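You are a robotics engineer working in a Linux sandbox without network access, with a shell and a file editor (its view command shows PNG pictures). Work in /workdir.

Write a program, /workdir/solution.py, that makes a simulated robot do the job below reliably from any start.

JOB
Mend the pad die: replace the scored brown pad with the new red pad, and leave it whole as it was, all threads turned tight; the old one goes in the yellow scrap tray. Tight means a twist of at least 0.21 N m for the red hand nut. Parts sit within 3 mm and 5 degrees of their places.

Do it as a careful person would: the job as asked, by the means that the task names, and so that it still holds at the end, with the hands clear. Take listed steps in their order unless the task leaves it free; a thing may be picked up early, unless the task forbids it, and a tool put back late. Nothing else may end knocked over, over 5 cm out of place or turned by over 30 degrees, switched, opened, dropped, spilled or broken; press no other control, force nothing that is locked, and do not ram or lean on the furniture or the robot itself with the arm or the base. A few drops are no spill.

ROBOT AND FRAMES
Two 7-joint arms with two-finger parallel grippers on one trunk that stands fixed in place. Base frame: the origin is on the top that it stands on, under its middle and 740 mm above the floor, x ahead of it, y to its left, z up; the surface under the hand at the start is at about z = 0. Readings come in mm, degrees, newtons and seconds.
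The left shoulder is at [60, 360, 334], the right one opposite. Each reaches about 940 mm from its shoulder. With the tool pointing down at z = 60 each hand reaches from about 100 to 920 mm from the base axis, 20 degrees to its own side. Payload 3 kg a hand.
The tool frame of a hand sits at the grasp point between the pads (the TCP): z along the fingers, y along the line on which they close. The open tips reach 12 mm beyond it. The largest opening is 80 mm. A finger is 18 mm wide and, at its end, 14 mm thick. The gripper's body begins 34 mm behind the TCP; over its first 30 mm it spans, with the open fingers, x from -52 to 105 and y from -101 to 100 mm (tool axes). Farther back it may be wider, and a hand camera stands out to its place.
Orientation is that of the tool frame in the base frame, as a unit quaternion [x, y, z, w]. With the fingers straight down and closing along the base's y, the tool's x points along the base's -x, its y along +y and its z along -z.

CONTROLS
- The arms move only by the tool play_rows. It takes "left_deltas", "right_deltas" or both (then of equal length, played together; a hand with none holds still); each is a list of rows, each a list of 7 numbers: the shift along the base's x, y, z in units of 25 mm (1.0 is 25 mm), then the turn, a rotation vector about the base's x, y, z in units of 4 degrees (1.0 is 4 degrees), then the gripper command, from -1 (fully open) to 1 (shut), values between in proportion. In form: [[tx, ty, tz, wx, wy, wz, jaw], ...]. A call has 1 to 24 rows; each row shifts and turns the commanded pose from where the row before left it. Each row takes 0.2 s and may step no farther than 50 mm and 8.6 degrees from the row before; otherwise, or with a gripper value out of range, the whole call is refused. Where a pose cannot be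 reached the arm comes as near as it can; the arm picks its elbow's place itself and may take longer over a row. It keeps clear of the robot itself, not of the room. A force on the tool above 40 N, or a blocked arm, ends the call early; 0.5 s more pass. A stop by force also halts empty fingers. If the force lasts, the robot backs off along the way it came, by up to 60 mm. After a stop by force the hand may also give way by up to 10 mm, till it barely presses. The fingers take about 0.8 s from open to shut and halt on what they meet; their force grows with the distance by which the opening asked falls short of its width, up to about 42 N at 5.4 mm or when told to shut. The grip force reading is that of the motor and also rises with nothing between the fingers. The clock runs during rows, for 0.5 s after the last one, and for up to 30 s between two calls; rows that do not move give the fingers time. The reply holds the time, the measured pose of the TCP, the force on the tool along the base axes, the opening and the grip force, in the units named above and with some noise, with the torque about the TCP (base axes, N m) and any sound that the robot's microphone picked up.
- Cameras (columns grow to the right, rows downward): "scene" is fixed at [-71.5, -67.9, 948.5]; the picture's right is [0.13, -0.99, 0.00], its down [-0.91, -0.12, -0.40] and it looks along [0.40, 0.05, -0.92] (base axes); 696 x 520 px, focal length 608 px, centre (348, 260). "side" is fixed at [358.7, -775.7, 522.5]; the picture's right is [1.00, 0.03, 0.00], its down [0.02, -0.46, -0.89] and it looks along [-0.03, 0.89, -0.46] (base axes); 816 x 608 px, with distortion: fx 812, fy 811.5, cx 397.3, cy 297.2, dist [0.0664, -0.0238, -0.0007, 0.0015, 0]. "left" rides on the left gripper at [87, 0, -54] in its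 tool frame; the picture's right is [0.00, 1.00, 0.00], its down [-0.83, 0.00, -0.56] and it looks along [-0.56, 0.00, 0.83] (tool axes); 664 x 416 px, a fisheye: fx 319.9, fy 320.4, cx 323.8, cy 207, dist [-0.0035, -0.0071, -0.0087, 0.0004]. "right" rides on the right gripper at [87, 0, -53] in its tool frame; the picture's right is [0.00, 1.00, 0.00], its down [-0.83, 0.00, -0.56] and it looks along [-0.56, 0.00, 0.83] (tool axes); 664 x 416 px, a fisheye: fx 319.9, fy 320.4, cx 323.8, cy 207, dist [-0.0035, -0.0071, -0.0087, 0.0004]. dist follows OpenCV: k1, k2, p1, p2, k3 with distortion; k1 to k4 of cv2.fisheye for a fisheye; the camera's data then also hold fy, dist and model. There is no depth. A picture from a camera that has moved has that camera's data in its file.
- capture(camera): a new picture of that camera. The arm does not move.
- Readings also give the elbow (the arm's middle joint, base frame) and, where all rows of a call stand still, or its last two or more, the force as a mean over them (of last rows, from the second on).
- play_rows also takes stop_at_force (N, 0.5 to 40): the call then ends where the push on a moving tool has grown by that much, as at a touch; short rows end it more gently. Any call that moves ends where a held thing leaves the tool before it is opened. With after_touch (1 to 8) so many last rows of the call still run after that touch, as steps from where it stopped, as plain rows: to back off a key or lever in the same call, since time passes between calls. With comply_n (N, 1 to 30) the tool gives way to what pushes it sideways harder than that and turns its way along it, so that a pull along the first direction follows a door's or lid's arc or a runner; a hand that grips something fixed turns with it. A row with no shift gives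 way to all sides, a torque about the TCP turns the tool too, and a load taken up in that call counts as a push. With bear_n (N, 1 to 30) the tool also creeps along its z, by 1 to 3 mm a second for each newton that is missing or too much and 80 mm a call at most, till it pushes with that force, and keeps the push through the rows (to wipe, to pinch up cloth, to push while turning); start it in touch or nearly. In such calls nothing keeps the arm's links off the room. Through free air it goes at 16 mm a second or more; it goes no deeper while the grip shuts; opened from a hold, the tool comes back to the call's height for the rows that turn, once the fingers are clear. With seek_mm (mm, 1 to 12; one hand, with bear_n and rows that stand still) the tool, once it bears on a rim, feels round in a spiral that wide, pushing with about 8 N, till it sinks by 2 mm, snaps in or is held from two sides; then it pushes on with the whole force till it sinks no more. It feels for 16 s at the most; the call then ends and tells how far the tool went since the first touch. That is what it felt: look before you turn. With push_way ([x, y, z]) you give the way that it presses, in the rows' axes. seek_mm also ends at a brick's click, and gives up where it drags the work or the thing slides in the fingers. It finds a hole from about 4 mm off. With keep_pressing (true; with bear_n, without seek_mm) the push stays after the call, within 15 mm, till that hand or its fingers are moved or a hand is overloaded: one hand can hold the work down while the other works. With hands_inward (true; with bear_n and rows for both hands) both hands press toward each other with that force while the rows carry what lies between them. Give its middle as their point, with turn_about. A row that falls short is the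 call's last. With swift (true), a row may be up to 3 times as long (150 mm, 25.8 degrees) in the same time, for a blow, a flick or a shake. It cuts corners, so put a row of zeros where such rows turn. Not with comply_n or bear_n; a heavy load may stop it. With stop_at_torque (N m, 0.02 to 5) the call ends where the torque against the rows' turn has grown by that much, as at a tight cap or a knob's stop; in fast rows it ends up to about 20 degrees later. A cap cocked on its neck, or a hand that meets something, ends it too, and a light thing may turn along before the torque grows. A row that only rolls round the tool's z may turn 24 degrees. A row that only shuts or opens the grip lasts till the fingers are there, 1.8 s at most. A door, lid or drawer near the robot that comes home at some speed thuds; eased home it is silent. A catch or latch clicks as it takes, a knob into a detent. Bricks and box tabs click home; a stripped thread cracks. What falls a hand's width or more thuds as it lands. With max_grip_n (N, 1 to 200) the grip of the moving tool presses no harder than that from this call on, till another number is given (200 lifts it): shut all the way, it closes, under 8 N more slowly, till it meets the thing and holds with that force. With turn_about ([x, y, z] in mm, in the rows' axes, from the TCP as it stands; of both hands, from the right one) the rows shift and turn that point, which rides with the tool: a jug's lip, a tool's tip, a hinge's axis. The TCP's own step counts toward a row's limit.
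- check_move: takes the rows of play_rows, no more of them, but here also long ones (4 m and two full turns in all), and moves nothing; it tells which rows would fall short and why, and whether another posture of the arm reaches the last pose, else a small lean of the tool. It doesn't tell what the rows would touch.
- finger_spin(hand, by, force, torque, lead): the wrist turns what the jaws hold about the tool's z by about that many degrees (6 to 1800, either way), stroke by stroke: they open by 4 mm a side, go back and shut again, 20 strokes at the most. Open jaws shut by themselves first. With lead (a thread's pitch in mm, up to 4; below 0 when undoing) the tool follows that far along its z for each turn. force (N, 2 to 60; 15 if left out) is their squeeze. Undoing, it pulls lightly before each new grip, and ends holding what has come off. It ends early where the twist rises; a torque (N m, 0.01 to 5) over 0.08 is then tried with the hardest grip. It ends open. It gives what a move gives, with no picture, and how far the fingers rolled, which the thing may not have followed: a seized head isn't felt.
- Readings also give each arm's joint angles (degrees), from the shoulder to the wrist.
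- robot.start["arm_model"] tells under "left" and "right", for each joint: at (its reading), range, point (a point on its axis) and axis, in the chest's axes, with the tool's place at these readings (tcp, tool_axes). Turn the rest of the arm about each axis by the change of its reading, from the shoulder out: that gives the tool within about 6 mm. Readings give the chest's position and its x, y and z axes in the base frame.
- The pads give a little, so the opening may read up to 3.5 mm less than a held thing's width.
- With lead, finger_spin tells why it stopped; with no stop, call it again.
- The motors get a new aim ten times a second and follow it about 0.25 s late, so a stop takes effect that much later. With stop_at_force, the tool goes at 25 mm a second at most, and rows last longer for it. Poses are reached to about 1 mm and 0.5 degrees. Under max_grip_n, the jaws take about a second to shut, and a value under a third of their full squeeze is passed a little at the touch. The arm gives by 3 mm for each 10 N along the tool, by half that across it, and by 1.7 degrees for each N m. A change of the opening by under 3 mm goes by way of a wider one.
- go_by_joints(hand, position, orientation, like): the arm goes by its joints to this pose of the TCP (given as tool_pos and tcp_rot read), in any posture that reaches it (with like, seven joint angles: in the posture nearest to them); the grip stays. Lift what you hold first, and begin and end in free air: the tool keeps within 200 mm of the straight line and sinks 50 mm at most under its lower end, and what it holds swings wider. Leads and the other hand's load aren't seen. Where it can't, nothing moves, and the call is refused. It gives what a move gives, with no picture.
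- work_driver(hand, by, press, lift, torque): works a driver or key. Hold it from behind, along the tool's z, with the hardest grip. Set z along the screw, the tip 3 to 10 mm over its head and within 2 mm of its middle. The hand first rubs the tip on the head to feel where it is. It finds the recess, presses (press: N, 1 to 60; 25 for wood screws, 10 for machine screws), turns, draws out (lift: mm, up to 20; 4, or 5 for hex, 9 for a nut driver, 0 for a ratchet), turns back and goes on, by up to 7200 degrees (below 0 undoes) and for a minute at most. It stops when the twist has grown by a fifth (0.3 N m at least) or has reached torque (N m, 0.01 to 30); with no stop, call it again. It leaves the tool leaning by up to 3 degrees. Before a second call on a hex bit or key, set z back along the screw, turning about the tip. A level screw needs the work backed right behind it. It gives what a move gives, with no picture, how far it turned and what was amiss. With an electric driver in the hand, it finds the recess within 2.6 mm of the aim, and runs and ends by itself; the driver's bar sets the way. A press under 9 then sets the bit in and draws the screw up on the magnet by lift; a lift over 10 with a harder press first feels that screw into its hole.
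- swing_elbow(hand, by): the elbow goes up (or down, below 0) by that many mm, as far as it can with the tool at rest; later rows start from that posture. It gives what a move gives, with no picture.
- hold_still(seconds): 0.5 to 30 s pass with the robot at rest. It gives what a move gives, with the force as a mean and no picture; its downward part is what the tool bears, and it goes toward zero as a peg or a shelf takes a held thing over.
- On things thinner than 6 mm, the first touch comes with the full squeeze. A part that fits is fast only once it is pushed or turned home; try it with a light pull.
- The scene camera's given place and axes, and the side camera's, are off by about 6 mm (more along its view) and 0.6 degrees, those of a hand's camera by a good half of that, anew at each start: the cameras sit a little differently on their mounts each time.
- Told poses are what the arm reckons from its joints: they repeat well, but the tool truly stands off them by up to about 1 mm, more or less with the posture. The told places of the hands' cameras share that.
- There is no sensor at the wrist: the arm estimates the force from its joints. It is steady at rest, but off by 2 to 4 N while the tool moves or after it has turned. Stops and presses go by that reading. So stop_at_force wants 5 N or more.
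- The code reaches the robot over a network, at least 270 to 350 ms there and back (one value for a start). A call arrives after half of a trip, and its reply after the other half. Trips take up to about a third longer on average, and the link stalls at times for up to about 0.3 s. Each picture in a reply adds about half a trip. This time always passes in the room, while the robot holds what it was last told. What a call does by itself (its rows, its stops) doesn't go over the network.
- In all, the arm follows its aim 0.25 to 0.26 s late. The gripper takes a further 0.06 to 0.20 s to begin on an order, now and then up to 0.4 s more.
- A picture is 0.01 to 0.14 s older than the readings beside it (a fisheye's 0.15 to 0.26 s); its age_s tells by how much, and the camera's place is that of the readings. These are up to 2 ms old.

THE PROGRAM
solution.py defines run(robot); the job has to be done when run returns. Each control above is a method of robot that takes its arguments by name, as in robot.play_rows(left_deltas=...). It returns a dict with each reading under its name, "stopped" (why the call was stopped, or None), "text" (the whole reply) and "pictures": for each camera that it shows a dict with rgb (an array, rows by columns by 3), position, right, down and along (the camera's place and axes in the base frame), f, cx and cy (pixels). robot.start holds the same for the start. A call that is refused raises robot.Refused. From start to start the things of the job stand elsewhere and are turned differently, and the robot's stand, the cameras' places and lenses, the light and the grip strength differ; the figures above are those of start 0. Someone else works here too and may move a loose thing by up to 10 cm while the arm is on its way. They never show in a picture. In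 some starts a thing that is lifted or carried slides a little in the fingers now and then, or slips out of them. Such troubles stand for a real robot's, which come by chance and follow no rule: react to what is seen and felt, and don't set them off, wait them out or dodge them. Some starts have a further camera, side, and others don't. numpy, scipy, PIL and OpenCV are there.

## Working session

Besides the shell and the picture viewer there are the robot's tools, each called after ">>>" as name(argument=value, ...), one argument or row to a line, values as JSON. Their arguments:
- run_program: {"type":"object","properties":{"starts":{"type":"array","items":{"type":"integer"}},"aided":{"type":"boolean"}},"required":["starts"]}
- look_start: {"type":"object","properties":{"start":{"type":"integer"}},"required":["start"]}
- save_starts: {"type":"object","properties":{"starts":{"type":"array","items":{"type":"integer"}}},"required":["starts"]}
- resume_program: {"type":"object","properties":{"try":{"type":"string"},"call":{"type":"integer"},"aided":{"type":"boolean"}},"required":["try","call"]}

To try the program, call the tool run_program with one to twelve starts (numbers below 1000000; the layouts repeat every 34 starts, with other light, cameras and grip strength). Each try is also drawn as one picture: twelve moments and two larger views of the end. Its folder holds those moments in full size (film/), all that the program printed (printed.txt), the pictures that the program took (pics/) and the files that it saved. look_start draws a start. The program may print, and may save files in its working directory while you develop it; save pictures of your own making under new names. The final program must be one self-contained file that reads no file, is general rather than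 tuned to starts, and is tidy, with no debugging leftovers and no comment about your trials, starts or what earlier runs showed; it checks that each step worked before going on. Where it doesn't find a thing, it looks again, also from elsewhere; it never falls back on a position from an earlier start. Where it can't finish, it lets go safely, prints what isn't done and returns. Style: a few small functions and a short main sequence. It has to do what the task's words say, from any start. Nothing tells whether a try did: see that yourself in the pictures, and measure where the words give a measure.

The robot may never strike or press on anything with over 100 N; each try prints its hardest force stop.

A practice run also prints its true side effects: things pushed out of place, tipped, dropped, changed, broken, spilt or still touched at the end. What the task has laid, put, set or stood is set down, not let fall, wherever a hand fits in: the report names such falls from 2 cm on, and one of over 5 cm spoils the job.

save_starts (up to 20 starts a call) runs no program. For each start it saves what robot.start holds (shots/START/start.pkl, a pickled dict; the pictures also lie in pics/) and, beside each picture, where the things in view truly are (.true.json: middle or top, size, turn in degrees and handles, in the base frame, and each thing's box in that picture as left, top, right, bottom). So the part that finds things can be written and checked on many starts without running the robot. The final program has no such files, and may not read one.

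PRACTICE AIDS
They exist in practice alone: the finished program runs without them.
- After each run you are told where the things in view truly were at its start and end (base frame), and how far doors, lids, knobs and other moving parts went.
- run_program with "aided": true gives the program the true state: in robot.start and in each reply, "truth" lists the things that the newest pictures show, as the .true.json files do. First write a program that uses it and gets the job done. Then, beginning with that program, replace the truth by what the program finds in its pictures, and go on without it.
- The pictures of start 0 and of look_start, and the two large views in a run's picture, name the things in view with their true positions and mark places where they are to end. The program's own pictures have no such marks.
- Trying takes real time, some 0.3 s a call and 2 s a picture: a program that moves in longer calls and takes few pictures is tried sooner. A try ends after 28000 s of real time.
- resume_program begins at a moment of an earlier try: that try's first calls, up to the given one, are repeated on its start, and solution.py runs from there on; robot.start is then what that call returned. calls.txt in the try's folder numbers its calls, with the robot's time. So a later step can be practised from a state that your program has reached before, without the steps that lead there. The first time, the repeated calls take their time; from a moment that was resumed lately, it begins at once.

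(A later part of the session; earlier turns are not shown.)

```bash
cd /workdir && sed -n 420,960p solution.py
```

```text
def overlap(view, kind, at, others):
    """From 0 to 1: how well the part, posed so, covers the patch of its colour.

    Stray colour counts less on other things, which may mirror the part.
    """
    corners = view.project(transform(at, kind.shape.points))
    low, high = corners.min(0), corners.max(0)
    rim = 0.2 * (high - low).min()
    pixels = np.stack(np.meshgrid(*np.linspace(low - rim, high + rim, 60).T), -1)
    pixels = pixels[view.covers(pixels)]
    own, other = view.depth([(kind.shape, at)], pixels), view.depth(view.screens + others, pixels)
    expected = own < other + 1
    seen = sample(view.mask(kind.colour), pixels) > 0.5
    union = np.maximum(expected, seen * np.where(np.isinf(other), 1, 0.4))
    return (expected & seen).sum() / max(union.sum(), 60)


def footprint(view, blob, z):
    """The middle and direction of a patch if it lies at that height, and its length."""
    spots = view.on_plane(blob, z)[:, :2].astype(np.float32)
    (x, y), (length, width), yaw = cv2.minAreaRect(spots)
    return pose(x, y, yaw=yaw + 90 * (width > length)), max(length, width)


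def patches(view, kind, others, least):
    """The patches of a part's colour that have at least this share of its length, largest first."""
    found, size = [], np.ptp(kind.shape.corners[:, 0])
    for blob in view.blobs(kind.colour):
        around = blob + 3 * np.array([(1, 1), (1, -1), (-1, 1), (-1, -1)])[:, None]
        blob = blob[view.covers(around).all(0)]
        if len(blob) > 30 and least < footprint(view, blob, 10)[1] / size < 2:
            middle = blob.mean(0)
            behind = view.depth([other for other in others if other[0] is LEAFLET], middle)
            if np.isinf(behind) or view.at[2, 3] + behind * view.rays(middle)[2] < 25:
                found.append(blob)
    return sorted(found, key=len, reverse=True)


def search(view, kind, lying, others):
    """The best (overlap, pose) in one picture for a part at a known height and tilt."""
    best = 0, None
    for blob in patches(view, kind, others, 0.65):
        place = footprint(view, blob, lying[2, 3])[0]
        steps = reaches(view, place, 5 if kind is NUT else 14)
        for yaw in (0, 202.5 if kind is NUT else 180):
            at = fit([view], kind, place @ pose(yaw=yaw) @ lying, others, LYING, steps)
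            if gap((kind.shape, raised(at, 1)), others) > -12:
                best = max(best, (overlap(view, kind, at, others), at), key=first)
    return best


def triangulate(sightings):
    """The point nearest to the lines of sight through some (view, patch) pairs."""
    rays = [view.rays(blob.mean(0)) for view, blob in sightings]
    across = [np.eye(3) - np.outer(ray, ray) for ray in rays]
    pulls = [matrix @ view.at[:3, 3] for matrix, (view, _) in zip(across, sightings)]
    return np.linalg.lstsq(sum(across), sum(pulls), rcond=None)[0]


def search_fallen(views, kind, rough, others):
    """The best (overlap, pose) of a part that may lie anyhow, from close pictures round it."""
    sightings = []
    for view in views:
        blobs = [blob for blob in patches(view, kind, others, 0.2)
                 if norm(view.on_plane(blob, 10) - rough[:3, 3], axis=1).min() < 70]
        sightings += [(view, blob) for blob in blobs[:1]]
    if len(sightings) < 2:
        return 0, None
    middle = triangulate(sightings)
    view, blob = max(sightings, key=lambda sighting: len(sighting[1]))
    yaw, best = yaw_of(footprint(view, blob, middle[2])[0]), (0, None)
    steps = reaches(view, rough, 6 if kind is NUT else 18)
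    for lie, turn in itertools.product(kind.lies, (0, 90, 180, 270)):
        free = pose(*middle, yaw + turn * (1.125 if kind is NUT else 1)) @ lie
        for start, freedom, bonus in (kind.shape.standing(free, 0), LYING, 0.02), (free, ANYHOW, 0):
            at = fit(views, kind, start, others, freedom, steps[:1] + steps)
            score = np.mean([overlap(view, kind, at, others) for view, _ in sightings])
            if transform(at, kind.shape.corners)[:, 2].min() > -2.5:
                best = max(best, (score + bonus, at), key=first)
    return best


def assembled(die, nut_yaws=(0, 0)):
    """(kind, pose, what may hide it) for each coloured part of the die as it is at first."""
    parts = [(KEEPER, die @ KEEPER_SEAT), (OLD_PAD, die @ PAD_SEAT)]
    parts += [(NUT, die @ seat @ pose(yaw=yaw)) for seat, yaw in zip(NUT_SEATS, nut_yaws)]
    return [(kind, at, [(DIE_BASE, die)] + [(k.shape, a) for k, a in parts if a is not at])
            for kind, at in parts]


def search_die(view):
    """The best (overlap, pose) of the assembled die in one picture."""
    best = 0, None
    for blob in view.blobs(BLUE):
        die, length = footprint(view, blob, KEEPER_SEAT[2, 3])
        if 160 < length < 250:
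            die = die @ pose(yaw=180 * (die[1, 0] > 0))
            for reach in (6, 3):
                kind, at, others = assembled(die)[0]
                die = fit([view], kind, at, others, LYING, [reach]) @ inv(KEEPER_SEAT)
            score = np.mean([overlap(view, *part) for part in assembled(die)])
            if score > best[0]:
                best = score, die
    return best


def search_leaflet(view, die):
    """(contrast, pose) of the leaflet's foot: a straight edge behind the die, white beyond."""
    best = 0, None
    grid = np.stack(np.meshgrid(np.arange(20, 400, 2.0), np.arange(-500, 500, 5.0), 0,
                                indexing="ij"), -1)[:, :, 0]
    for yaw in np.arange(-30, 30.1, 1):
        frame = pose(*die[:2, 3], yaw=yaw)
        pixels = view.project(transform(frame, grid))
        light = np.log(sample(view.rgb, pixels).min(2) + 0.02)
        light[~view.covers(pixels)] = np.nan
        step = np.clip(np.nan_to_num(light[3:] - light[:-3]), -0.3, 0.4)
        along = cv2.blur(step, (84, 3), borderType=cv2.BORDER_CONSTANT)
        row, column = np.unravel_index(along.argmax(), along.shape)
        if along.max() > best[0]:
            best = along.max(), frame @ pose(*grid[row, column] + (3, 0, 0))
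    return best


class TableMap:
    """Where the table has been seen to be free of things that are no part of the job."""

    CELL, CORNER = 5.0, np.array([-100, -600, 0])
    GRID = CORNER + CELL * np.stack(np.meshgrid(range(160), range(240), 0), -1)[:, :, 0]

    def __init__(self):
        self.distances = np.zeros(self.GRID.shape[:2], np.float32)

    def update(self, view, known):
        pixels, shown = view.project(self.GRID), view.shows(self.GRID, [])
        rgb = sample(cv2.GaussianBlur(view.rgb, (0, 0), 1.5), pixels) + 0.02
        contrast = cv2.morphologyEx(np.log(rgb.mean(2)), cv2.MORPH_GRADIENT, np.ones((3, 3)))
        plain = shown & (contrast < 0.2) & (rgb.min(2) > 0.75 * rgb.max(2))
        _, labels = cv2.connectedComponents(np.uint8(plain), connectivity=4)
        bare = np.uint8(labels == np.bincount(labels[plain], minlength=1).argmax())
        explained = cv2.dilate(np.uint8(np.isfinite(view.depth(known, pixels))), np.ones((9, 9)))
        free = np.where(shown, explained | bare, self.distances > 0)
        free = cv2.morphologyEx(free, cv2.MORPH_CLOSE, np.ones((5, 5)))
        self.distances = self.CELL * cv2.distanceTransform(free, cv2.DIST_L2, 5)

    def room(self, points):
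        """How near these points come to such things, seen from above."""
        return sample(self.distances, (points - self.CORNER)[:, :2] / self.CELL).min(initial=np.inf)


# ---------------------------------------------------------------- an arm

SAFE_HEIGHT = 310       # a hand up here is over everything on the table
LOOK_HEIGHT = 60        # of a hand over its grasp when it looks at a part
LIFT = 40               # of a held part over its place
WRIST = np.array([0, 0, -207])


class Trouble(Exception):
    """A step did not work out."""


class Arm:
    """One arm: its readings, what it holds, and its simple moves."""

    def __init__(self, robot, side):
        self.robot, self.side, self.sign = robot, side, 1 if side == "left" else -1
        self.shoulder = np.array(robot.start["arm_model"][side]["point"][0][:2])
        self.rest = pose(*self.shoulder + (450, 0), 500) @ FINGERS_DOWN
        self.gate = self.over((330, -110 * self.sign, SAFE_HEIGHT + 20))
        self.offset = np.zeros(3)           # from its told places to those that both arms share
        self.jaw = -1
        self.load = self.grasp = None       # the part held, and the tool's pose in its frame
        self.read(robot.start)
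        self.mounting = inv(self.tool) @ camera_pose(robot.start["pictures"][side])

    def read(self, reply):
        self.tool = pose(*reply[f"{self.side}_tool_pos"] + self.offset)
        self.tool[:3, :3] = Rotation.from_quat(reply[f"{self.side}_tcp_rot"]).as_matrix()
        self.opening = reply[f"{self.side}_opening"]
        self.joints = reply[f"{self.side}_joint angles"]
        if self.load:
            self.load.at = self.tool @ inv(self.grasp)

    def view(self):
        picture = self.robot.capture(camera=self.side)["pictures"][self.side]
        hand = hand_shape(round(self.opening)), self.tool
        return View(picture, self.tool @ self.mounting, [hand])

    def wrist(self, at):
        """For a tool pose: the wrist's reach, its turn from mid-range, and the unwrapped yaw."""
        x, y = transform(at, WRIST)[:2] - self.shoulder
        middle = np.degrees(np.arctan2(y, x)) - 45 * self.sign
        turn = wrapped(yaw_of(at) - middle)
        return np.hypot(x, y), turn, middle + turn

    def strain(self, at):
        """How ill a tool pose suits the arm: worst with the elbow out or the wrist low."""
        reach, turn, yaw = self.wrist(at)
        outward, low = self.sign * (yaw - turn) + 75, norm(at[:2, 3] - self.shoulder) - reach - 70
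        return ((reach - 550) / 130) ** 4 + (turn / 80) ** 4 + max(outward, low, 0)

    def over(self, point, turn=0):
        """The tool pointing down at a point, the wrist turned so far from mid-range."""
        return pose(*point, turn - self.wrist(pose(*point) @ FINGERS_DOWN)[1]) @ FINGERS_DOWN

    def way(self, start, end, **pace):
        """Poses that lead from one pose to another; wide turns are made in front of the robot."""
        corners = [start, end]
        if norm(difference(start, end)[1]) > 20:
            corners[1:1] = [moved(at, (190 - at[0, 3], 0, 0)) for at in corners if at[0, 3] < 75]
        return [at for pair in zip(corners, corners[1:]) for at in self.arc(*pair, **pace)]

    def arc(self, start, end, step=36, swing=8):
        """Poses on an arc round the shoulder, turning the way round that the wrist allows.

        A short cut would fold the arm and swing its elbow back.
        """
        yaw, end_yaw = self.wrist(start)[2], self.wrist(end)[2]
        here, there = (complex(*at[:2, 3] - self.shoulder) for at in (start, end))
        start, end = moved(start, turn=(0, 0, -yaw)), moved(end, turn=(0, 0, -end_yaw))
        shift, lean = difference(start, end)
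        length = np.hypot(max(abs(here), abs(there)) * abs(np.log(there / here)), shift[2])
        count = int(max(length / step, (abs(end_yaw - yaw) + norm(lean)) / swing)) + 1
        poses = []
        for k in np.linspace(0, 1, count + 1)[1:]:
            arc = here * (there / here) ** k - here
            at = moved(start, (arc.real, arc.imag, shift[2] * k), lean * k)
            poses.append(moved(at, turn=(0, 0, yaw + (end_yaw - yaw) * k)))
        return poses

    def rows(self, corners, **pace):
        """The rows through some poses, with a short halt at each."""
        poses = [self.tool]
        for corner in corners:
            poses += self.way(poses[-1], corner, **pace) + [corner]
        return self.rows_along(poses[1:])

    def straight_rows(self, end):
        shift, turn = difference(self.tool, end)
        shares = np.linspace(0, 1, 21)[1:]
        return self.rows_along([moved(self.tool, shift * k, turn * k) for k in shares])

    def rows_along(self, poses):
        poses = [moved(at, at[:3, 3].round(1) - at[:3, 3]) for at in [self.tool] + poses]
        return [[*(shift / 25).tolist(), *(turn / 4).tolist(), self.jaw]
                for shift, turn in map(difference, poses, poses[1:])]

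    def can_reach(self, *corners):
        if self.wrist(corners[-1])[0] < 280 or abs(self.wrist(corners[-1])[1]) > 150:
            return False
        rows = [row for row in self.rows(corners, step=120, swing=60) if norm(row[:6]) > 1e-3]
        return not rows or "fall short" not in self.robot.check_move(
            **{f"{self.side}_deltas": rows})["text"]

    def play(self, rows, **options):
        """Play rows; True if one of the options ended them early."""
        for k in range(0, len(rows), 24):
            reply = self.robot.play_rows(**{f"{self.side}_deltas": rows[k:k + 24]}, **options)
            self.read(reply)
            stopped = reply["stopped"] or ""
            if self.load and ("left the tool" in stopped or self.opening < 4):
                part, self.load = self.load, None
                part.lose()
                raise Trouble(f"the {part.name} left the fingers")
            if "out of reach" in reply["text"] if options else stopped:
                raise Trouble(f"the {self.side} arm stopped short: {stopped or 'out of reach'}")
            if stopped:
                return True
        return False

    def go(self, *corners):
        for route in corners, corners[-1:]:
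            self.play(self.rows(route, step=24 if self.load else 44))
            if near(self.tool, corners[-1], 5, 3):
                return
        raise Trouble(f"the {self.side} arm stopped short")

    def posture(self, at):
        """Rough joint angles for a tool pose, with the elbow straight up."""
        x, y = transform(at, WRIST)[:2] - self.shoulder
        bearing = np.degrees(np.arctan2(y, x))
        wrist = Rotation.from_matrix((inv(pose(yaw=bearing, pitch=107)) @ at)[:3, :3])
        swivel, bend, spin = wrist.as_euler("ZYZ", degrees=True) * (-self.sign, 1, -self.sign)
        return np.array([-self.sign * bearing, -8, 0, 115, swivel, bend, wrapped(spin + 45) - 45])

    def swing_to(self, at):
        """Go by the joints between poses high over the table."""
        self.read(self.robot.go_by_joints(
            hand=self.side, position=at[:3, 3].tolist(), like=self.posture(at).tolist(),
            orientation=Rotation.from_matrix(at[:3, :3]).as_quat().tolist()))
        if not near(self.tool, at, 10, 5):
            raise Trouble(f"the {self.side} arm stopped short")

    def feel_to(self, at):
        """Move slowly and stop at a touch; True if there was one."""
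        return self.play(self.rows([at], step=4), stop_at_force=6)

    def set_jaws(self, opening):
        self.jaw = 1 - min(opening, 80) / 40
        self.play([[0] * 6 + [self.jaw]] * 2)

    def release(self, opening):
        """Open the fingers and draw them up."""
        self.load = None
        self.set_jaws(opening)
        self.go(raised(self.tool, LOOK_HEIGHT))

    def roll(self, angle, rise=0, **options):
        """Turn quickly about the upright tool's own axis."""
        count = int(abs(angle) / 23) + 1
        row = [0, 0, rise / count / 25, 0, 0, angle / count / 4, self.jaw]
        return self.play([[0] * 6 + [self.jaw]] + [row] * count, **options)


# ---------------------------------------------------------------- what is where

# Places and wrist turns for the left hand, mirrored for the right: on the table, and from the die.
LOOKOUTS = [(330, -110, 0), (420, -50, -75), (300, -50, 100)]
CALIBRATION_VIEWS = [(-10, -30, 135, -100), (0, -70, 125, 0), (0, 50, 135, 0), (0, 0, 125, 100)]


class Bench:
    """The arms, and what is known of the things in front of them."""

    def __init__(self, robot):
        self.robot = robot
        self.arms = [Arm(robot, "left"), Arm(robot, "right")]
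        self.keeper, self.tray = Part("keeper plate", KEEPER), Part("scrap tray", TRAY)
        self.old_pad, self.new_pad = Part("brown pad", OLD_PAD), Part("red pad", NEW_PAD)
        self.nuts = [Part("right nut", NUT), Part("left nut", NUT)]
        self.parts = [self.keeper, self.old_pad, *self.nuts, self.new_pad, self.tray]
        self.die = self.leaflet = None
        self.table = TableMap()
        self.scene_correction = np.eye(4)

    def placed(self, without=None):
        """(shape, pose) of everything whose place is known."""
        things = [(MAST_FOOT, np.eye(4)), (DIE_BASE, self.die), (LEAFLET, self.leaflet)]
        things += [(ARM_FOOT, pose(*arm.shoulder)) for arm in self.arms]
        things += [(part.kind.shape, part.at) for part in self.parts if part is not without]
        return [(shape, at) for shape, at in things if at is not None]

    def obstacles(self, without=None):
        """(shape, pose) of all that a hand has to keep clear of."""
        return self.placed(without) + [(ARM_ROOM, pose(*arm.shoulder)) for arm in self.arms]

    def lookalikes(self, part):
        return [(other.kind.shape, other.at) for other in self.parts if other is not part
                and other.at is not None and other.kind.colour == part.kind.colour]

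    def travel(self, arm, end):
        """Take a hand up, across at the lowest height that is clear, and down to a pose."""
        if near(arm.tool, arm.rest, 10, 5):
            self.park()
            arm.swing_to(arm.gate)
        others, height = self.placed(arm.load), min(arm.tool[2, 3], end[2, 3])
        carried = [(hand_shape(round(arm.opening)), np.eye(4))]
        if arm.load:
            carried.append((arm.load.kind.shape, inv(arm.grasp)))
        for height in [*np.arange(height, SAFE_HEIGHT, 15), SAFE_HEIGHT]:
            corners = [at_height(at, max(at[2, 3], height)) for at in (arm.tool, end)]
            if all(gap((shape, at @ inside), others) > 10
                   for at in corners[:1] + arm.way(*corners, step=20) for shape, inside in carried):
                break
        arm.go(*corners, end)

    def park(self):
        for arm in self.arms:
            if not near(arm.tool, arm.rest, 10, 5):
                if self.die is not None:
                    with contextlib.suppress(Trouble):
                        self.travel(arm, arm.gate)
                if arm.tool[2, 3] < SAFE_HEIGHT + 15:
                    arm.go(at_height(arm.tool, arm.gate[2, 3]))
                arm.swing_to(arm.rest)

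    def overview(self):
        self.park()
        picture = self.robot.capture(camera="scene")["pictures"]["scene"]
        return View(picture, self.scene_correction @ camera_pose(picture))

    def all_views(self):
        """The overview, then pictures of the table from the hands, each from another place."""
        yield self.overview()
        for (x, y, turn), arm in itertools.product(LOOKOUTS, self.arms):
            self.travel(arm, arm.over((x, y * arm.sign, SAFE_HEIGHT + 20), turn * arm.sign))
            yield arm.view()

    def close_views(self, place):
        """Pictures of one place from several sides."""
        arm = min(self.arms, key=lambda arm: arm.strain(arm.over(place[:3, 3])))
        views, inward = [], (self.die - place)[:2, 3]
        for turn in (-120, -40, 40, 120):
            for aside, height in itertools.product((0, 50, 100), (120, 170, 230)):
                tool = arm.over((*place[:2, 3] + aside * inward / norm(inward), height), turn)
                clear = gap((hand_shape(80, 15), tool), self.obstacles()) > 0
                if clear and arm.can_reach(raised(tool, 50), tool):
                    arm.jaw = -1
                    self.travel(arm, tool)
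                    views.append(arm.view())
                    break
        return views

    def seen_at(self, part, view):
        """Where a picture shows a part that has not been upset, or None."""
        kind, others, best = part.kind, self.placed(part), (0, None)
        view, lying = view.ignoring(self.lookalikes(part)), kind.shape.standing(UPRIGHT, 0)
        if part.at is not None:
            at = fit([view], kind, part.at, others, LYING, reaches(view, part.at, 9))
            best, lying = (overlap(view, kind, at, others), at), lie_of(at)
        if best[0] < 0.85:
            best = max(best, search(view, kind, lying, others), key=first)
        return part.least_turned(best[1]) if best[0] > 0.7 else None

    def likeness(self, part, at, view):
        return overlap(view.ignoring(self.lookalikes(part)), part.kind, at, self.placed(part))

    def track(self, view, held=None):
        """Follow the loose parts that have plainly moved in a picture; True if there are any."""
        changed = False
        for part in self.parts[::-1]:
            loose = part.at is not None and part is not held and not self.on_die(part)
            at = self.seen_at(part, view) if loose else None
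            if (at is not None and near(at, part.at, 150, 180) and not near(at, part.at, 10, 25)
                    and self.likeness(part, at, view) > self.likeness(part, part.at, view) + 0.2):
                part.at, changed = at, True
        return changed

    def hunt(self, part):
        """Find a part that may lie anywhere and anyhow."""
        tried, others, lookalikes = [], self.placed(part), self.lookalikes(part)
        for view in self.all_views():
            for blob in patches(view.ignoring(lookalikes), part.kind, others, 0.3):
                rough = footprint(view, blob, 10)[0]
                on_table = self.table.room(rough[None, :3, 3]) > 0
                if on_table and not any(near(rough, at, 30, 180) for at in tried):
                    tried.append(rough)
                    views = [view.ignoring(lookalikes) for view in self.close_views(rough)]
                    score, at = search_fallen(views, part.kind, rough, others)
                    if score > 0.7:
                        return part.least_turned(at)
        raise Trouble(f"the {part.name} is nowhere to be seen")

    def survey(self):
        """Look over the table for what has moved, and hunt for what is missing."""
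        view = self.overview()
        contrast, leaflet = search_leaflet(view, self.die)
        if contrast > 0.3:
            self.leaflet = leaflet
        self.track(view)
        missing = [part for part in self.parts if part.at is None]
        if not missing:
            self.table.update(view, self.placed())
        for part in missing:
            part.at = self.hunt(part)

    def on_die(self, part):
        seats = NUT_SEATS if part.kind is NUT else [PAD_SEAT, KEEPER_SEAT]
        return part.at is not None and tilt_of(part.at) < 15 and any(
            near(part.at, self.die @ seat, THREAD_LENGTH + 3, 180) for seat in seats)


def calibrate(views, die):
    """Fit the die's place and the correction of a hand camera's mounting to each other."""

    def unpack(values):
        return (moved(np.eye(4), values[:3], values[3:6]),
                die @ pose(values[6], values[7], 0, values[8]), values[9:])

    def errors(values):
        correction, *state = unpack(values)
        parts = assembled(*state)
        return np.concatenate([misfit(view, match, parts[k][1], camera @ correction)
                               for view, camera, k, match in matches] + [values / doubt])

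    cameras, values = [view.at for view in views], np.zeros(11)
    doubt = np.array([5, 5, 5, 0.5, 0.5, 0.5, 10, 10, 5, 20, 20])
    for reach in (28, 18, 10, 6, 3, 3):
        correction, *state = unpack(values)
        matches = []
        for view, camera in zip(views, cameras):
            view.at = camera @ correction
            matches += [(view, camera, k, match_outline(view, *part, reach))
                        for k, part in enumerate(assembled(*state))]
        values = least_squares(errors, values, loss="cauchy", f_scale=reach / 5, max_nfev=20).x
    left_over = abs(errors(values))
    if len(left_over) < 100 * len(views) or np.median(left_over) > 0.8:
        raise Trouble("the close pictures of the die do not agree")
    return unpack(values)


def find_die(bench):
    """Find the die, and set every camera right by it."""
    for count, view in enumerate(bench.all_views()):
        score, rough = search_die(view)
        if score > 0.55:
            break
    else:
        raise Trouble("the die is nowhere to be seen")
    bench.die, bench.leaflet = rough, search_leaflet(view, rough)[1]
    for arm in bench.arms:
        views = []
        for x, y, z, turn in CALIBRATION_VIEWS:
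            bench.travel(arm, arm.over(bench.die[:3, 3] + (x, y * arm.sign, z), turn * arm.sign))
            views.append(arm.view())
        score, die = max(map(search_die, views), key=first)
        if score < 0.5:
            raise Trouble("the die is not under the hand")
        correction, die, nut_yaws = calibrate(views, die)
        arm.mounting = arm.mounting @ correction
        if arm is bench.arms[0]:
            bench.die = die
        arm.offset = arm.offset + difference(die, bench.die)[0]
    for part, (_, at, _) in zip(bench.parts, assembled(bench.die, nut_yaws)):
        part.at = at
    correction = bench.die @ inv(rough)
    bench.leaflet = correction @ bench.leaflet
    if count == 0:
        bench.scene_correction = correction @ bench.scene_correction


def find_loose_things(bench):
    """Find the tray and the new pad, and map the table from above and from both hands."""
    views, loose = [], [bench.tray, bench.new_pad]
    for view in bench.all_views():
        views.append(view)
        for part in loose:
            part.at = bench.seen_at(part, view)
        loose = [part for part in loose if part.at is None]
        if len(views) > 2 and not loose:
            break
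    else:
        raise Trouble(f"the {loose[0].name} is nowhere to be seen")
    for view in reversed(views):
        bench.table.update(view, bench.placed())


# ---------------------------------------------------------------- planning a grasp
```

```bash
cd /workdir && sed -n 960,1500p solution.py
```

```text
# ---------------------------------------------------------------- planning a grasp

MOST_LEAN = 62          # of the tool from straight down
FINGERTIPS = np.array(ring(-9, 9, -1, 1, 12))

LEANS = (0, -15, 15, -30, 30, -45, 45)

# The tool's pose in the part's frame and the width between the fingers: first as they come round
# the part, then once they have squared it.
Hold = collections.namedtuple("Hold", "cost approach span grasp width")
Plan = collections.namedtuple("Plan", "arm hold opening goal release")

# Room round the hand, beside the fingers, and the height that unknown things are taken to have.
Clearance = collections.namedtuple("Clearance", "cost margin extras unknown_height")
ROOMY = Clearance(0, 8, (20, 14), 90)
SNUG = Clearance(8, 2, (20, 14, 10), 62)
TIGHT = Clearance(40, 0.5, (20, 14, 10, 6), 0)


def holds(part, leans=(0,), most_slant=46):
    """Ways to take a part as it lies, with the fingers closing along a level line."""
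    kind, found = part.kind, []
    for (grip, width), turn, shift, lean in itertools.product(
            kind.grips, range(0, 360, kind.period), kind.shifts, leans):
        tool = part.at @ pose(yaw=turn) @ grip @ pose(shift, pitch=lean) @ FINGERS_DOWN
        slant = np.degrees(np.arcsin(np.clip(tool[2, 1], -1, 1)))
        if abs(slant) < most_slant and tilt_of(tool @ FINGERS_DOWN) < MOST_LEAN:
            tool = raised(tool, max(1.5 - transform(tool, FINGERTIPS)[:, 2].min(), 0))
            approach = inv(part.at) @ moved(tool, turn=-slant * pose(yaw=yaw_of(tool))[:3, 0])
            _, across, deep = transform(inv(approach), kind.shape.points).T
            found.append(Hold((shift / 10) ** 2 + (lean / 8) ** 2 + abs(slant),
                              approach, max(width, int(2 * abs(across[deep < 12]).max())),
                              inv(part.at) @ tool if abs(slant) < 15 else approach, width))
    return found


def alike(kind, at, cost=0):
    """(cost, pose) for a goal, and for the goals turned from it that look the same."""
    return [(cost * (turn > 0), at @ pose(yaw=turn)) for turn in range(0, 360, kind.period)]


def free_spots(bench, part, lie=UPRIGHT):
    """(cost, pose) for places on the bare table where a part can wait, and be taken up again."""
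    shape, (grip, width), others = part.kind.shape, part.kind.grips[0], bench.placed(part)
    if part.kind is NUT and bench.on_die(bench.keeper):
        others += [(KEEPER.shape, at) for _, at in free_spots(bench, bench.keeper)[:1]]
    spots = []
    for x, y, turn in itertools.product(
            range(130, 521, 30), range(-300, 391, 30), range(0, part.kind.period, 45)):
        at = shape.standing(pose(x, y, yaw=yaw_of(bench.die) + turn), 0)
        room = bench.table.room(transform(at, shape.points))
        if room > 12 and all(norm((x, y) - arm.shoulder) > 225 for arm in bench.arms):
            room = min(room, gap((shape, at), others))
            cost = (norm((x, y) - part.at[:2, 3]) / 50 + max(x - bench.die[0, 3], 0) / 25
                    + (max(55 - room, 0) / 15) ** 2 + bool(turn)
                    + min(arm.strain(arm.over((x, y, 0))) for arm in bench.arms))
            spots += [(cost, goal) for _, goal in alike(part.kind, at) if room > 12]
    roomy = ((cost, shape.standing(at @ lie, 0))
             for clearance in (ROOMY, SNUG) for cost, at in sorted(spots, key=first)
             if finger_opening(bench, part, at @ grip @ FINGERS_DOWN, width, clearance))
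    return list(itertools.islice(roomy, 64))


def finger_opening(bench, part, tool, span, clearance):
    """How wide to open round a part at this tool pose; None if the hand doesn't fit there."""
    shut, others = hand_shape(span), bench.obstacles(part)
    if transform(tool, shut.corners)[:, 2].min() > 0 and gap((shut, tool), others) > 0:
        for extra in clearance.extras:
            opening = min(span + extra, 80)
            hand = hand_shape(opening, clearance.margin)
            points = transform(tool, hand.points)
            if (bench.table.room(points[points[:, 2] < clearance.unknown_height]) > 0
                    and gap((hand, tool), others) > 0):
                return opening
    return None


def choose(bench, part, arms, ways, goals):
    """The easiest plan, clear and in reach, for taking a part to one of the goals, or None."""
    options, openings, in_reach = [], {}, {}
    for arm, hold in itertools.product(arms, ways):
        cost = hold.cost + arm.strain(part.at @ hold.approach)
        for goal_cost, goal in goals:
            if tilt_of(goal @ hold.grasp @ FINGERS_DOWN) < MOST_LEAN:
                total = cost + goal_cost + arm.strain(goal @ hold.grasp)
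                options += [(total + clearance.cost, clearance, arm, hold, goal)
                            for clearance in (ROOMY, SNUG, TIGHT)]

    def opening_at(tool, span, clearance):
        key = tool.tobytes(), clearance
        if key not in openings:
            openings[key] = finger_opening(bench, part, tool, span, clearance)
        return openings[key]

    def reachable(arm, tool):
        key = arm, tool.tobytes()
        if key not in in_reach:
            in_reach[key] = arm.can_reach(raised(tool, LOOK_HEIGHT), tool)
        return in_reach[key]

    for _, clearance, arm, hold, goal in sorted(options, key=first):
        start, end = part.at @ hold.approach, goal @ hold.grasp
        opening = arm.opening if arm.load else opening_at(start, hold.span, clearance)
        release = opening and opening_at(end, hold.span, clearance)
        if release and (arm.load or reachable(arm, start)) and reachable(arm, end):
            return Plan(arm, hold, opening, goal, release)
    return None


# ---------------------------------------------------------------- picking up and setting down

def look_at(bench, part, view):
    seen = bench.seen_at(part, view)
    if seen is None:
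        part.lose()
        raise Trouble(f"the {part.name} is not where it was")
    part.at = seen


def still_there(bench, part, view):
    """False if a picture that should show the part in its place does not."""
    if view.shows(transform(part.at, part.kind.shape.points), bench.placed(part)).mean() < 0.3:
        return True
    seen = bench.seen_at(part, view)
    return seen is not None and near(seen, part.at, 3 if part.kind is NUT else 8, 25)


def reach_for(bench, part, goals, ways=holds):
    """Bring open fingers round a part, following it if it moves; gives the plan, or None."""
    arms = bench.arms
    for _ in range(5):
        plan = choose(bench, part, arms, ways(part), goals())
        if not plan and arms is bench.arms:
            return None
        if not plan:
            bench.park()
            arms = bench.arms
            continue
        arm, planned = plan.arm, part.at
        arms, arm.jaw = [arm], 1 - plan.opening / 40
        bench.travel(arm, raised(planned @ plan.hold.approach, LOOK_HEIGHT))
        look_at(bench, part, arm.view())
        if near(part.at, planned, 4, 25 if part.kind is NUT else 4):
            touched = arm.feel_to(part.at @ plan.hold.approach)
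            if not touched and still_there(bench, part, arm.view()):
                return plan
            arm.go(raised(arm.tool, LOOK_HEIGHT))
    raise Trouble(f"the fingers did not get round the {part.name}")


def check_hold(bench, arm, view):
    """See how the held part sits in the fingers now."""
    part, view = arm.load, view.ignoring(bench.lookalikes(arm.load))
    slide = part.kind.slide if tilt_of(arm.grasp @ FINGERS_DOWN) < 10 else Kind.slide
    part.at = fit([view], part.kind, part.at, bench.placed(part), slide,
                  steps=(24, 12, 6, 3, 3), axes=arm.tool[:3, :3])
    arm.grasp = inv(part.at) @ arm.tool


def take(bench, part, plan):
    """Close the fingers that stand round a part, and lift it."""
    arm = plan.arm
    if part.kind is NUT and bench.on_die(part):
        unscrew(bench, arm, part)
    arm.set_jaws(0)
    if not plan.hold.width - 4 < arm.opening < plan.hold.span + 4:
        arm.release(plan.opening)
        if not bench.on_die(part):
            part.lose()
        raise Trouble(f"the fingers did not close rightly on the {part.name}")
    arm.load, arm.grasp, low = part, plan.hold.grasp, arm.tool
    if arm.play(arm.rows([raised(low, LIFT)], step=5), stop_at_force=20):
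        arm.feel_to(low)
        arm.release(plan.opening)
        raise Trouble(f"the {part.name} sticks")
    check_hold(bench, arm, arm.view())
    return arm


def pick_up(bench, part, goals):
    """Take a part so that it can go to one of the goals; gives the arm that holds it."""
    for _ in range(5):
        plan = reach_for(bench, part, goals)
        if plan:
            return take(bench, part, plan)
        make_handier(bench, part)
    raise Trouble(f"the {part.name} does not come to lie handily")


def lower(bench, arm, goals):
    """Carry the held part to one of its goals and lower it until it rests there; gives the plan."""
    part = arm.load
    for _ in range(4):
        hold = Hold(0, arm.grasp, round(arm.opening), arm.grasp, round(arm.opening))
        plan = choose(bench, part, [arm], [hold], [(cost + 50 * short, raised(at, short))
                                                   for cost, at in goals() for short in (0, 5)])
        if not plan:
            raise Trouble(f"there is no clear way to set the {part.name} down")
        bench.travel(arm, raised(plan.goal @ arm.grasp, LIFT))
        view = arm.view()
        check_hold(bench, arm, view)
        if bench.track(view, part):
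            continue
        arm.go(raised(plan.goal @ arm.grasp, LIFT - 8))
        arm.feel_to(plan.goal @ arm.grasp)
        if part.at[2, 3] - plan.goal[2, 3] > 6 and part.kind is not NUT:
            arm.play([[0] * 6 + [arm.jaw]] * 2, bear_n=8, seek_mm=4, push_way=[0, 0, -1])
        if abs(part.at[2, 3] - plan.goal[2, 3]) < 8:
            part.at = plan.goal
            return plan
        arm.go(at_height(arm.tool, (plan.goal @ arm.grasp)[2, 3] + LIFT))
    raise Trouble(f"the {part.name} does not go down into its place")


def set_down(bench, arm, goals):
    arm.release(lower(bench, arm, goals).release)


def check_seated(bench, part, view):
    """See that a part on the die sits where it is taken to be."""
    seated, proud = (bench.likeness(part, raised(part.at, z), view) for z in (0, 6))
    if seated < max(0.65, proud - 0.04):
        raise Trouble(f"the {part.name} is not in its seat")


def transfer(bench, part, goals):
    """Move a part to one of the goals, and see that it has stayed there."""
    arm = pick_up(bench, part, goals)
    set_down(bench, arm, goals)
    check = check_seated if bench.on_die(part) else look_at
    check(bench, part, arm.view())


# ---------------------------------------------------------------- parts that lie awkwardly

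MEETING_PLACE = pose(470, -60, 420)     # where one hand passes a part to the other
STAND_OFF = pose(z=-120)


def second_grasps(kind, grasp, width):
    """Grasps from the part's top that leave room for a hand that has it already."""
    (grip, top_width), giver = kind.grips[0], [(hand_shape(width + 20), grasp)]
    grasps = [pose(yaw=turn) @ grip @ place @ FINGERS_DOWN
              for place in (UPRIGHT, pose(kind.shifts[-1], pitch=45))
              for turn in range(0, 360, kind.period)]
    return (at for at in grasps if gap((hand_shape(top_width + 20), at), giver) > 4)


def meeting_pose(giver, taker, grasp):
    """The part's pose in the air at which each hand comes from its own side, its wrist at ease."""
    toward_giver, toward_taker = -giver.grasp[:3, 2], -grasp[:3, 2]
    at = np.eye(4)
    at[:3, :3] = Rotation.align_vectors(
        [(0, giver.sign, 1), (0, taker.sign, 1), (0, 0, 0.01)],
        [toward_giver, toward_taker, grasp[:3, 0]])[0].as_matrix()
    return min((MEETING_PLACE @ pose(pitch=spin) @ at for spin in (0, -30, 30)), key=lambda at: max(
        abs(giver.posture(at @ giver.grasp)[6] + 45), abs(taker.posture(at @ grasp)[6] + 45), 130))


def hand_over(bench, giver):
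    """Pass the held part to the other hand, which takes it by its top; gives that arm."""
    part, taker = giver.load, bench.arms[giver is bench.arms[0]]
    grasp = next(second_grasps(part.kind, giver.grasp, round(giver.opening)), None)
    if grasp is None:
        raise Trouble(f"the {part.name} cannot be passed on")
    at, width = meeting_pose(giver, taker, grasp), part.kind.grips[0][1]
    bench.travel(giver, giver.gate)
    taker.set_jaws(width + 20)
    try:
        giver.swing_to(at @ giver.grasp)
        taker.swing_to(at @ grasp @ STAND_OFF)
        check_hold(bench, giver, giver.view())
        if taker.play(taker.straight_rows(part.at @ grasp), stop_at_force=8):
            raise Trouble(f"the other hand did not get round the {part.name}")
        taker.set_jaws(0)
        if abs(taker.opening - width) > 4:
            taker.set_jaws(width + 20)
            raise Trouble(f"the other hand did not close rightly on the {part.name}")
        giver.load, taker.load, taker.grasp = None, part, grasp
        giver.set_jaws(giver.opening + 20)
    finally:
        for arm in sorted(bench.arms, key=lambda arm: arm.load is part):
            if not arm.load and not near(arm.tool, arm.rest, 10, 5):
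                arm.play(arm.straight_rows(arm.tool @ STAND_OFF))
            arm.swing_to(arm.gate if arm.load else arm.rest)
    check_hold(bench, taker, taker.view())
    return taker


def presses(part):
    """(cost, tool pose) for ways to set shut fingers on top of a part."""
    for shift, yaw, lean in itertools.product(
            part.kind.shifts, range(0, 360, 20), (0, -15, -30, 45)):
        above = transform(part.at, np.array([shift, 0, 0])) + (0, 0, 100)
        depth = part.kind.shape.depth(part.at, above, np.array([0, 0, -1]))
        if np.isfinite(depth):
            tip = pose(*above - (0, 0, depth), yaw, lean) @ FINGERS_DOWN
            yield (shift / 5) ** 2 + (lean / 10) ** 2, tip @ pose(9 * np.sign(lean), 0, -12)


def slides(bench, part):
    """(cost, shift) for free ways along which a part can slide to where a hand fits round it."""
    shape, others, ways = part.kind.shape, bench.placed(part), holds(part)
    for bearing in range(0, 360, 20):
        for distance in range(15, 181, 15):
            shift = pose(yaw=bearing)[:3, 0] * distance
            at = moved(part.at, shift)
            room = bench.table.room(transform(at, shape.points))
            if not room or gap((shape, raised(at, 3)), others) < 1:
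                break
            fitting = sum(bool(finger_opening(bench, part, at @ hold.approach, hold.span, SNUG))
                          for hold in ways)
            if fitting:
                way_to_die = distance + norm((at - bench.die)[:2, 3])
                yield way_to_die / 20 - 30 * fitting / len(ways), shift


def choose_drag(bench, part):
    """The easiest (arm, tool pose, shift) for dragging a part that is clear and in reach."""
    starts = [(cost + arm.strain(tool), arm, tool) for cost, tool in presses(part)
              if finger_opening(bench, part, tool, 0, SNUG) for arm in bench.arms]
    starts = ((cost, arm, tool) for cost, arm, tool in sorted(starts, key=first)[:100]
              if arm.can_reach(raised(tool, LIFT), tool))
    options = [(cost + more, arm, tool, shift) for (cost, arm, tool), (more, shift)
               in itertools.product(itertools.islice(starts, 12), slides(bench, part))]
    for _, arm, tool, shift in sorted(options, key=first):
        route = [moved(tool, shift * k) for k in (0, 0.5, 1)]
        if all(finger_opening(bench, part, at, 0, SNUG) for at in route) and arm.can_reach(*route):
            return arm, tool, shift
    raise Trouble(f"no hand has a clear way with the {part.name}")


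def drag_clear(bench, part):
    """Press lightly on a part that no hand gets round, and slide it out."""
    arm, tool, shift = choose_drag(bench, part)
    arm.jaw = 0.9
    bench.travel(arm, raised(tool, LIFT))
    if still_there(bench, part, arm.view()):
        arm.feel_to(raised(tool, -3))
        if near(arm.tool, tool, 5, 3):
            arm.play(arm.straight_rows(moved(arm.tool, shift)), bear_n=5, push_way=[0, 0, -1])
        arm.go(raised(arm.tool, LIFT))


def make_handier(bench, part):
    """Bring a part that lies awkwardly a step nearer to standing upright on a free spot."""

    def any_hold(part):
        return holds(part, LEANS)

    def passable_hold(part):
        return [hold for hold in holds(part, LEANS, most_slant=23)
                if next(second_grasps(part.kind, hold.grasp, hold.width), None) is not None]

    def upright():
        return free_spots(bench, part)

    def lifted():
        return [(0, raised(part.at, LIFT))]

    def as_it_lies():
        return free_spots(bench, part, lie_of(part.at))

    if plan := reach_for(bench, part, upright, any_hold):
        set_down(bench, take(bench, part, plan), upright)
    elif tilt_of(part.at) > 30 and (plan := reach_for(bench, part, lifted, passable_hold)):
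        set_down(bench, hand_over(bench, take(bench, part, plan)), upright)
    elif plan := reach_for(bench, part, as_it_lies, any_hold):
        set_down(bench, take(bench, part, plan), as_it_lies)
    else:
        drag_clear(bench, part)
    part.lose()
    bench.survey()


# ---------------------------------------------------------------- the nuts

STROKE = 180
STROKE_RISE = PITCH * STROKE / 360
NUT_GRIP_HEIGHT, NUT_OPENING = NUT.grips[0][0][2, 3], 40


def seat_under(bench, nut):
    seats = [bench.die @ seat for seat in NUT_SEATS]
    return min(seats, key=lambda at: norm(difference(at, nut.at)[0]))


def regrip(arm, seat, height, turn):
    """Open the fingers and turn them round a nut that stands so high over its seat."""
    tool = arm.over(seat[:3, 3] + (0, 0, height + NUT_GRIP_HEIGHT), turn)
    arm.jaw = 1 - NUT_OPENING / 40
    if tilt_of(arm.tool @ FINGERS_DOWN) < 2:
        arm.roll(turn - arm.wrist(arm.tool)[1])
    if not near(arm.tool, tool, 0.8, 0.7):
        arm.go(tool)
    arm.jaw = 1


def thread_holds(arm):
    """Pull lightly at the gripped nut; if it holds, the hand is eased back."""
    before = arm.tool[2, 3]
    arm.play([[0, 0, 1.5 / 25, 0, 0, 0, 1]] * 2 + [[0] * 6 + [1]])
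    held = arm.tool[2, 3] - before < 2
    if held:
        arm.play([[0, 0, -3 / 25, 0, 0, 0, 1]])
    return held


def unscrew(bench, arm, nut):
    """Turn a nut up its stud until it comes free in the fingers."""
    seat = seat_under(bench, nut)
    height = np.clip(nut.at[2, 3] - seat[2, 3], 0, THREAD_LENGTH)
    for _ in range(24):
        regrip(arm, seat, height, -STROKE / 2)
        arm.roll(STROKE, STROKE_RISE)
        height = min(height + STROKE_RISE, THREAD_LENGTH)
        nut.at = raised(seat, height)
        if height == THREAD_LENGTH and not thread_holds(arm):
            return
    nut.lose()
    raise Trouble(f"the {nut.name} does not come off")


def screw_down(bench, arm, nut):
    """Start the held nut on its stud and run it down to just over its seat."""
    seat, height = seat_under(bench, nut), THREAD_LENGTH
    if tilt_of(arm.grasp @ FINGERS_DOWN) > 4 or norm(arm.grasp[:2, 3]) > 1.5:
        raise Trouble(f"the {nut.name} sits askew in the fingers")
    for stroke in range(11):
        if stroke:
            regrip(arm, seat, height, STROKE / 2)
        arm.roll(-STROKE, -STROKE_RISE)
        height -= STROKE_RISE
        if not stroke and not thread_holds(arm):
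            raise Trouble(f"the {nut.name} has not caught the thread")
        nut.at, arm.load = raised(seat, height), None


def tighten(bench, arm, nut):
    seat = seat_under(bench, nut)
    for twist in (TWISTS[0],) * 2 + (TWISTS[1],) * 2:
        regrip(arm, seat, 0, STROKE / 2)
        reply = arm.robot.finger_spin(hand=arm.side, by=360, force=25, torque=twist, lead=PITCH)
        arm.read(reply)
        if "torque asked for" in (reply["stopped"] or ""):
            nut.at = seat
            arm.release(arm.opening)
            return check_seated(bench, nut, arm.view())
    raise Trouble(f"the {nut.name} does not get tight")


# ---------------------------------------------------------------- the job

def set_aside(bench, part):
    bench.survey()
    transfer(bench, part, lambda: free_spots(bench, part))


def in_tray(bench, part):
    corners = transform(inv(bench.tray.at) @ part.at, part.kind.shape.corners)
    return np.all(abs(corners) < (76, 51, 33))


def scrap(bench, pad):
    def goals():
        return [(abs(wrapped(yaw, 180)),
                 pad.kind.shape.standing(bench.tray.at @ pose(yaw=yaw) @ lie, TRAY_FLOOR))
                for lie in pad.kind.lies[:3] for yaw in (-30, 0, 30, 150, 180, 210)]

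    bench.survey()
    if not in_tray(bench, pad):
        transfer(bench, pad, goals)
    if not in_tray(bench, pad):
        raise Trouble(f"the {pad.name} is not in the tray")


def install(bench, part, seat):
    bench.survey()
    transfer(bench, part, lambda: alike(part.kind, bench.die @ seat, 20 * (part.kind is KEEPER)))


def fasten(bench, nut, seat):
    bench.survey()
    on_stud = raised(bench.die @ seat, THREAD_LENGTH)
    arm = pick_up(bench, nut, lambda: alike(NUT, on_stud))
    wound_back = yaw_of(arm.over(on_stud[:3, 3], STROKE / 2) @ inv(arm.grasp))
    lower(bench, arm, lambda: [(0, pose(*on_stud[:3, 3], wound_back))])
    screw_down(bench, arm, nut)
    tighten(bench, arm, nut)


def lower_anywhere(bench, arm):
    """Lower the held part onto a free spot, or else onto what is right below."""
    part, lie = arm.load, lie_of(arm.load.at)
    try:
        lower(bench, arm, lambda: free_spots(bench, part) + free_spots(bench, part, lie))
    except (Trouble, bench.robot.Refused):
        if arm.load:
            arm.feel_to(part.kind.shape.standing(part.at, -1) @ arm.grasp)
            part.lose()


def free_hands(bench):
    for arm in bench.arms:
        if arm.load:
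            lower_anywhere(bench, arm)
        if arm.jaw == 1:
            arm.release(arm.opening + 12)


def succeeds(bench, step, *things):
    for _ in range(6):
        try:
            free_hands(bench)
            step(bench, *things)
            return True
        except (Trouble, bench.robot.Refused) as trouble:
            print(f"Trouble: {trouble}.")
    return False


def run(robot):
    bench = Bench(robot)
    steps = [("find the die", find_die),
             ("find the tray and the red pad", find_loose_things),
             *[(f"take off the {nut.name}", set_aside, nut) for nut in bench.nuts],
             ("take off the keeper plate", set_aside, bench.keeper),
             ("lay the brown pad in the tray", scrap, bench.old_pad),
             ("put in the red pad", install, bench.new_pad, PAD_SEAT),
             ("put on the keeper plate", install, bench.keeper, KEEPER_SEAT),
             *[(f"screw the {nut.name} tight", fasten, nut, seat)
               for nut, seat in zip(bench.nuts, NUT_SEATS)],
             ("see that the brown pad is still in the tray", scrap, bench.old_pad)]
    while steps and succeeds(bench, *steps[0][1:]):
        steps.pop(0)
    succeeds(bench, Bench.park)
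    print("Not done: " + "; ".join(step[0] for step in steps) if steps else "The die is mended.")
```

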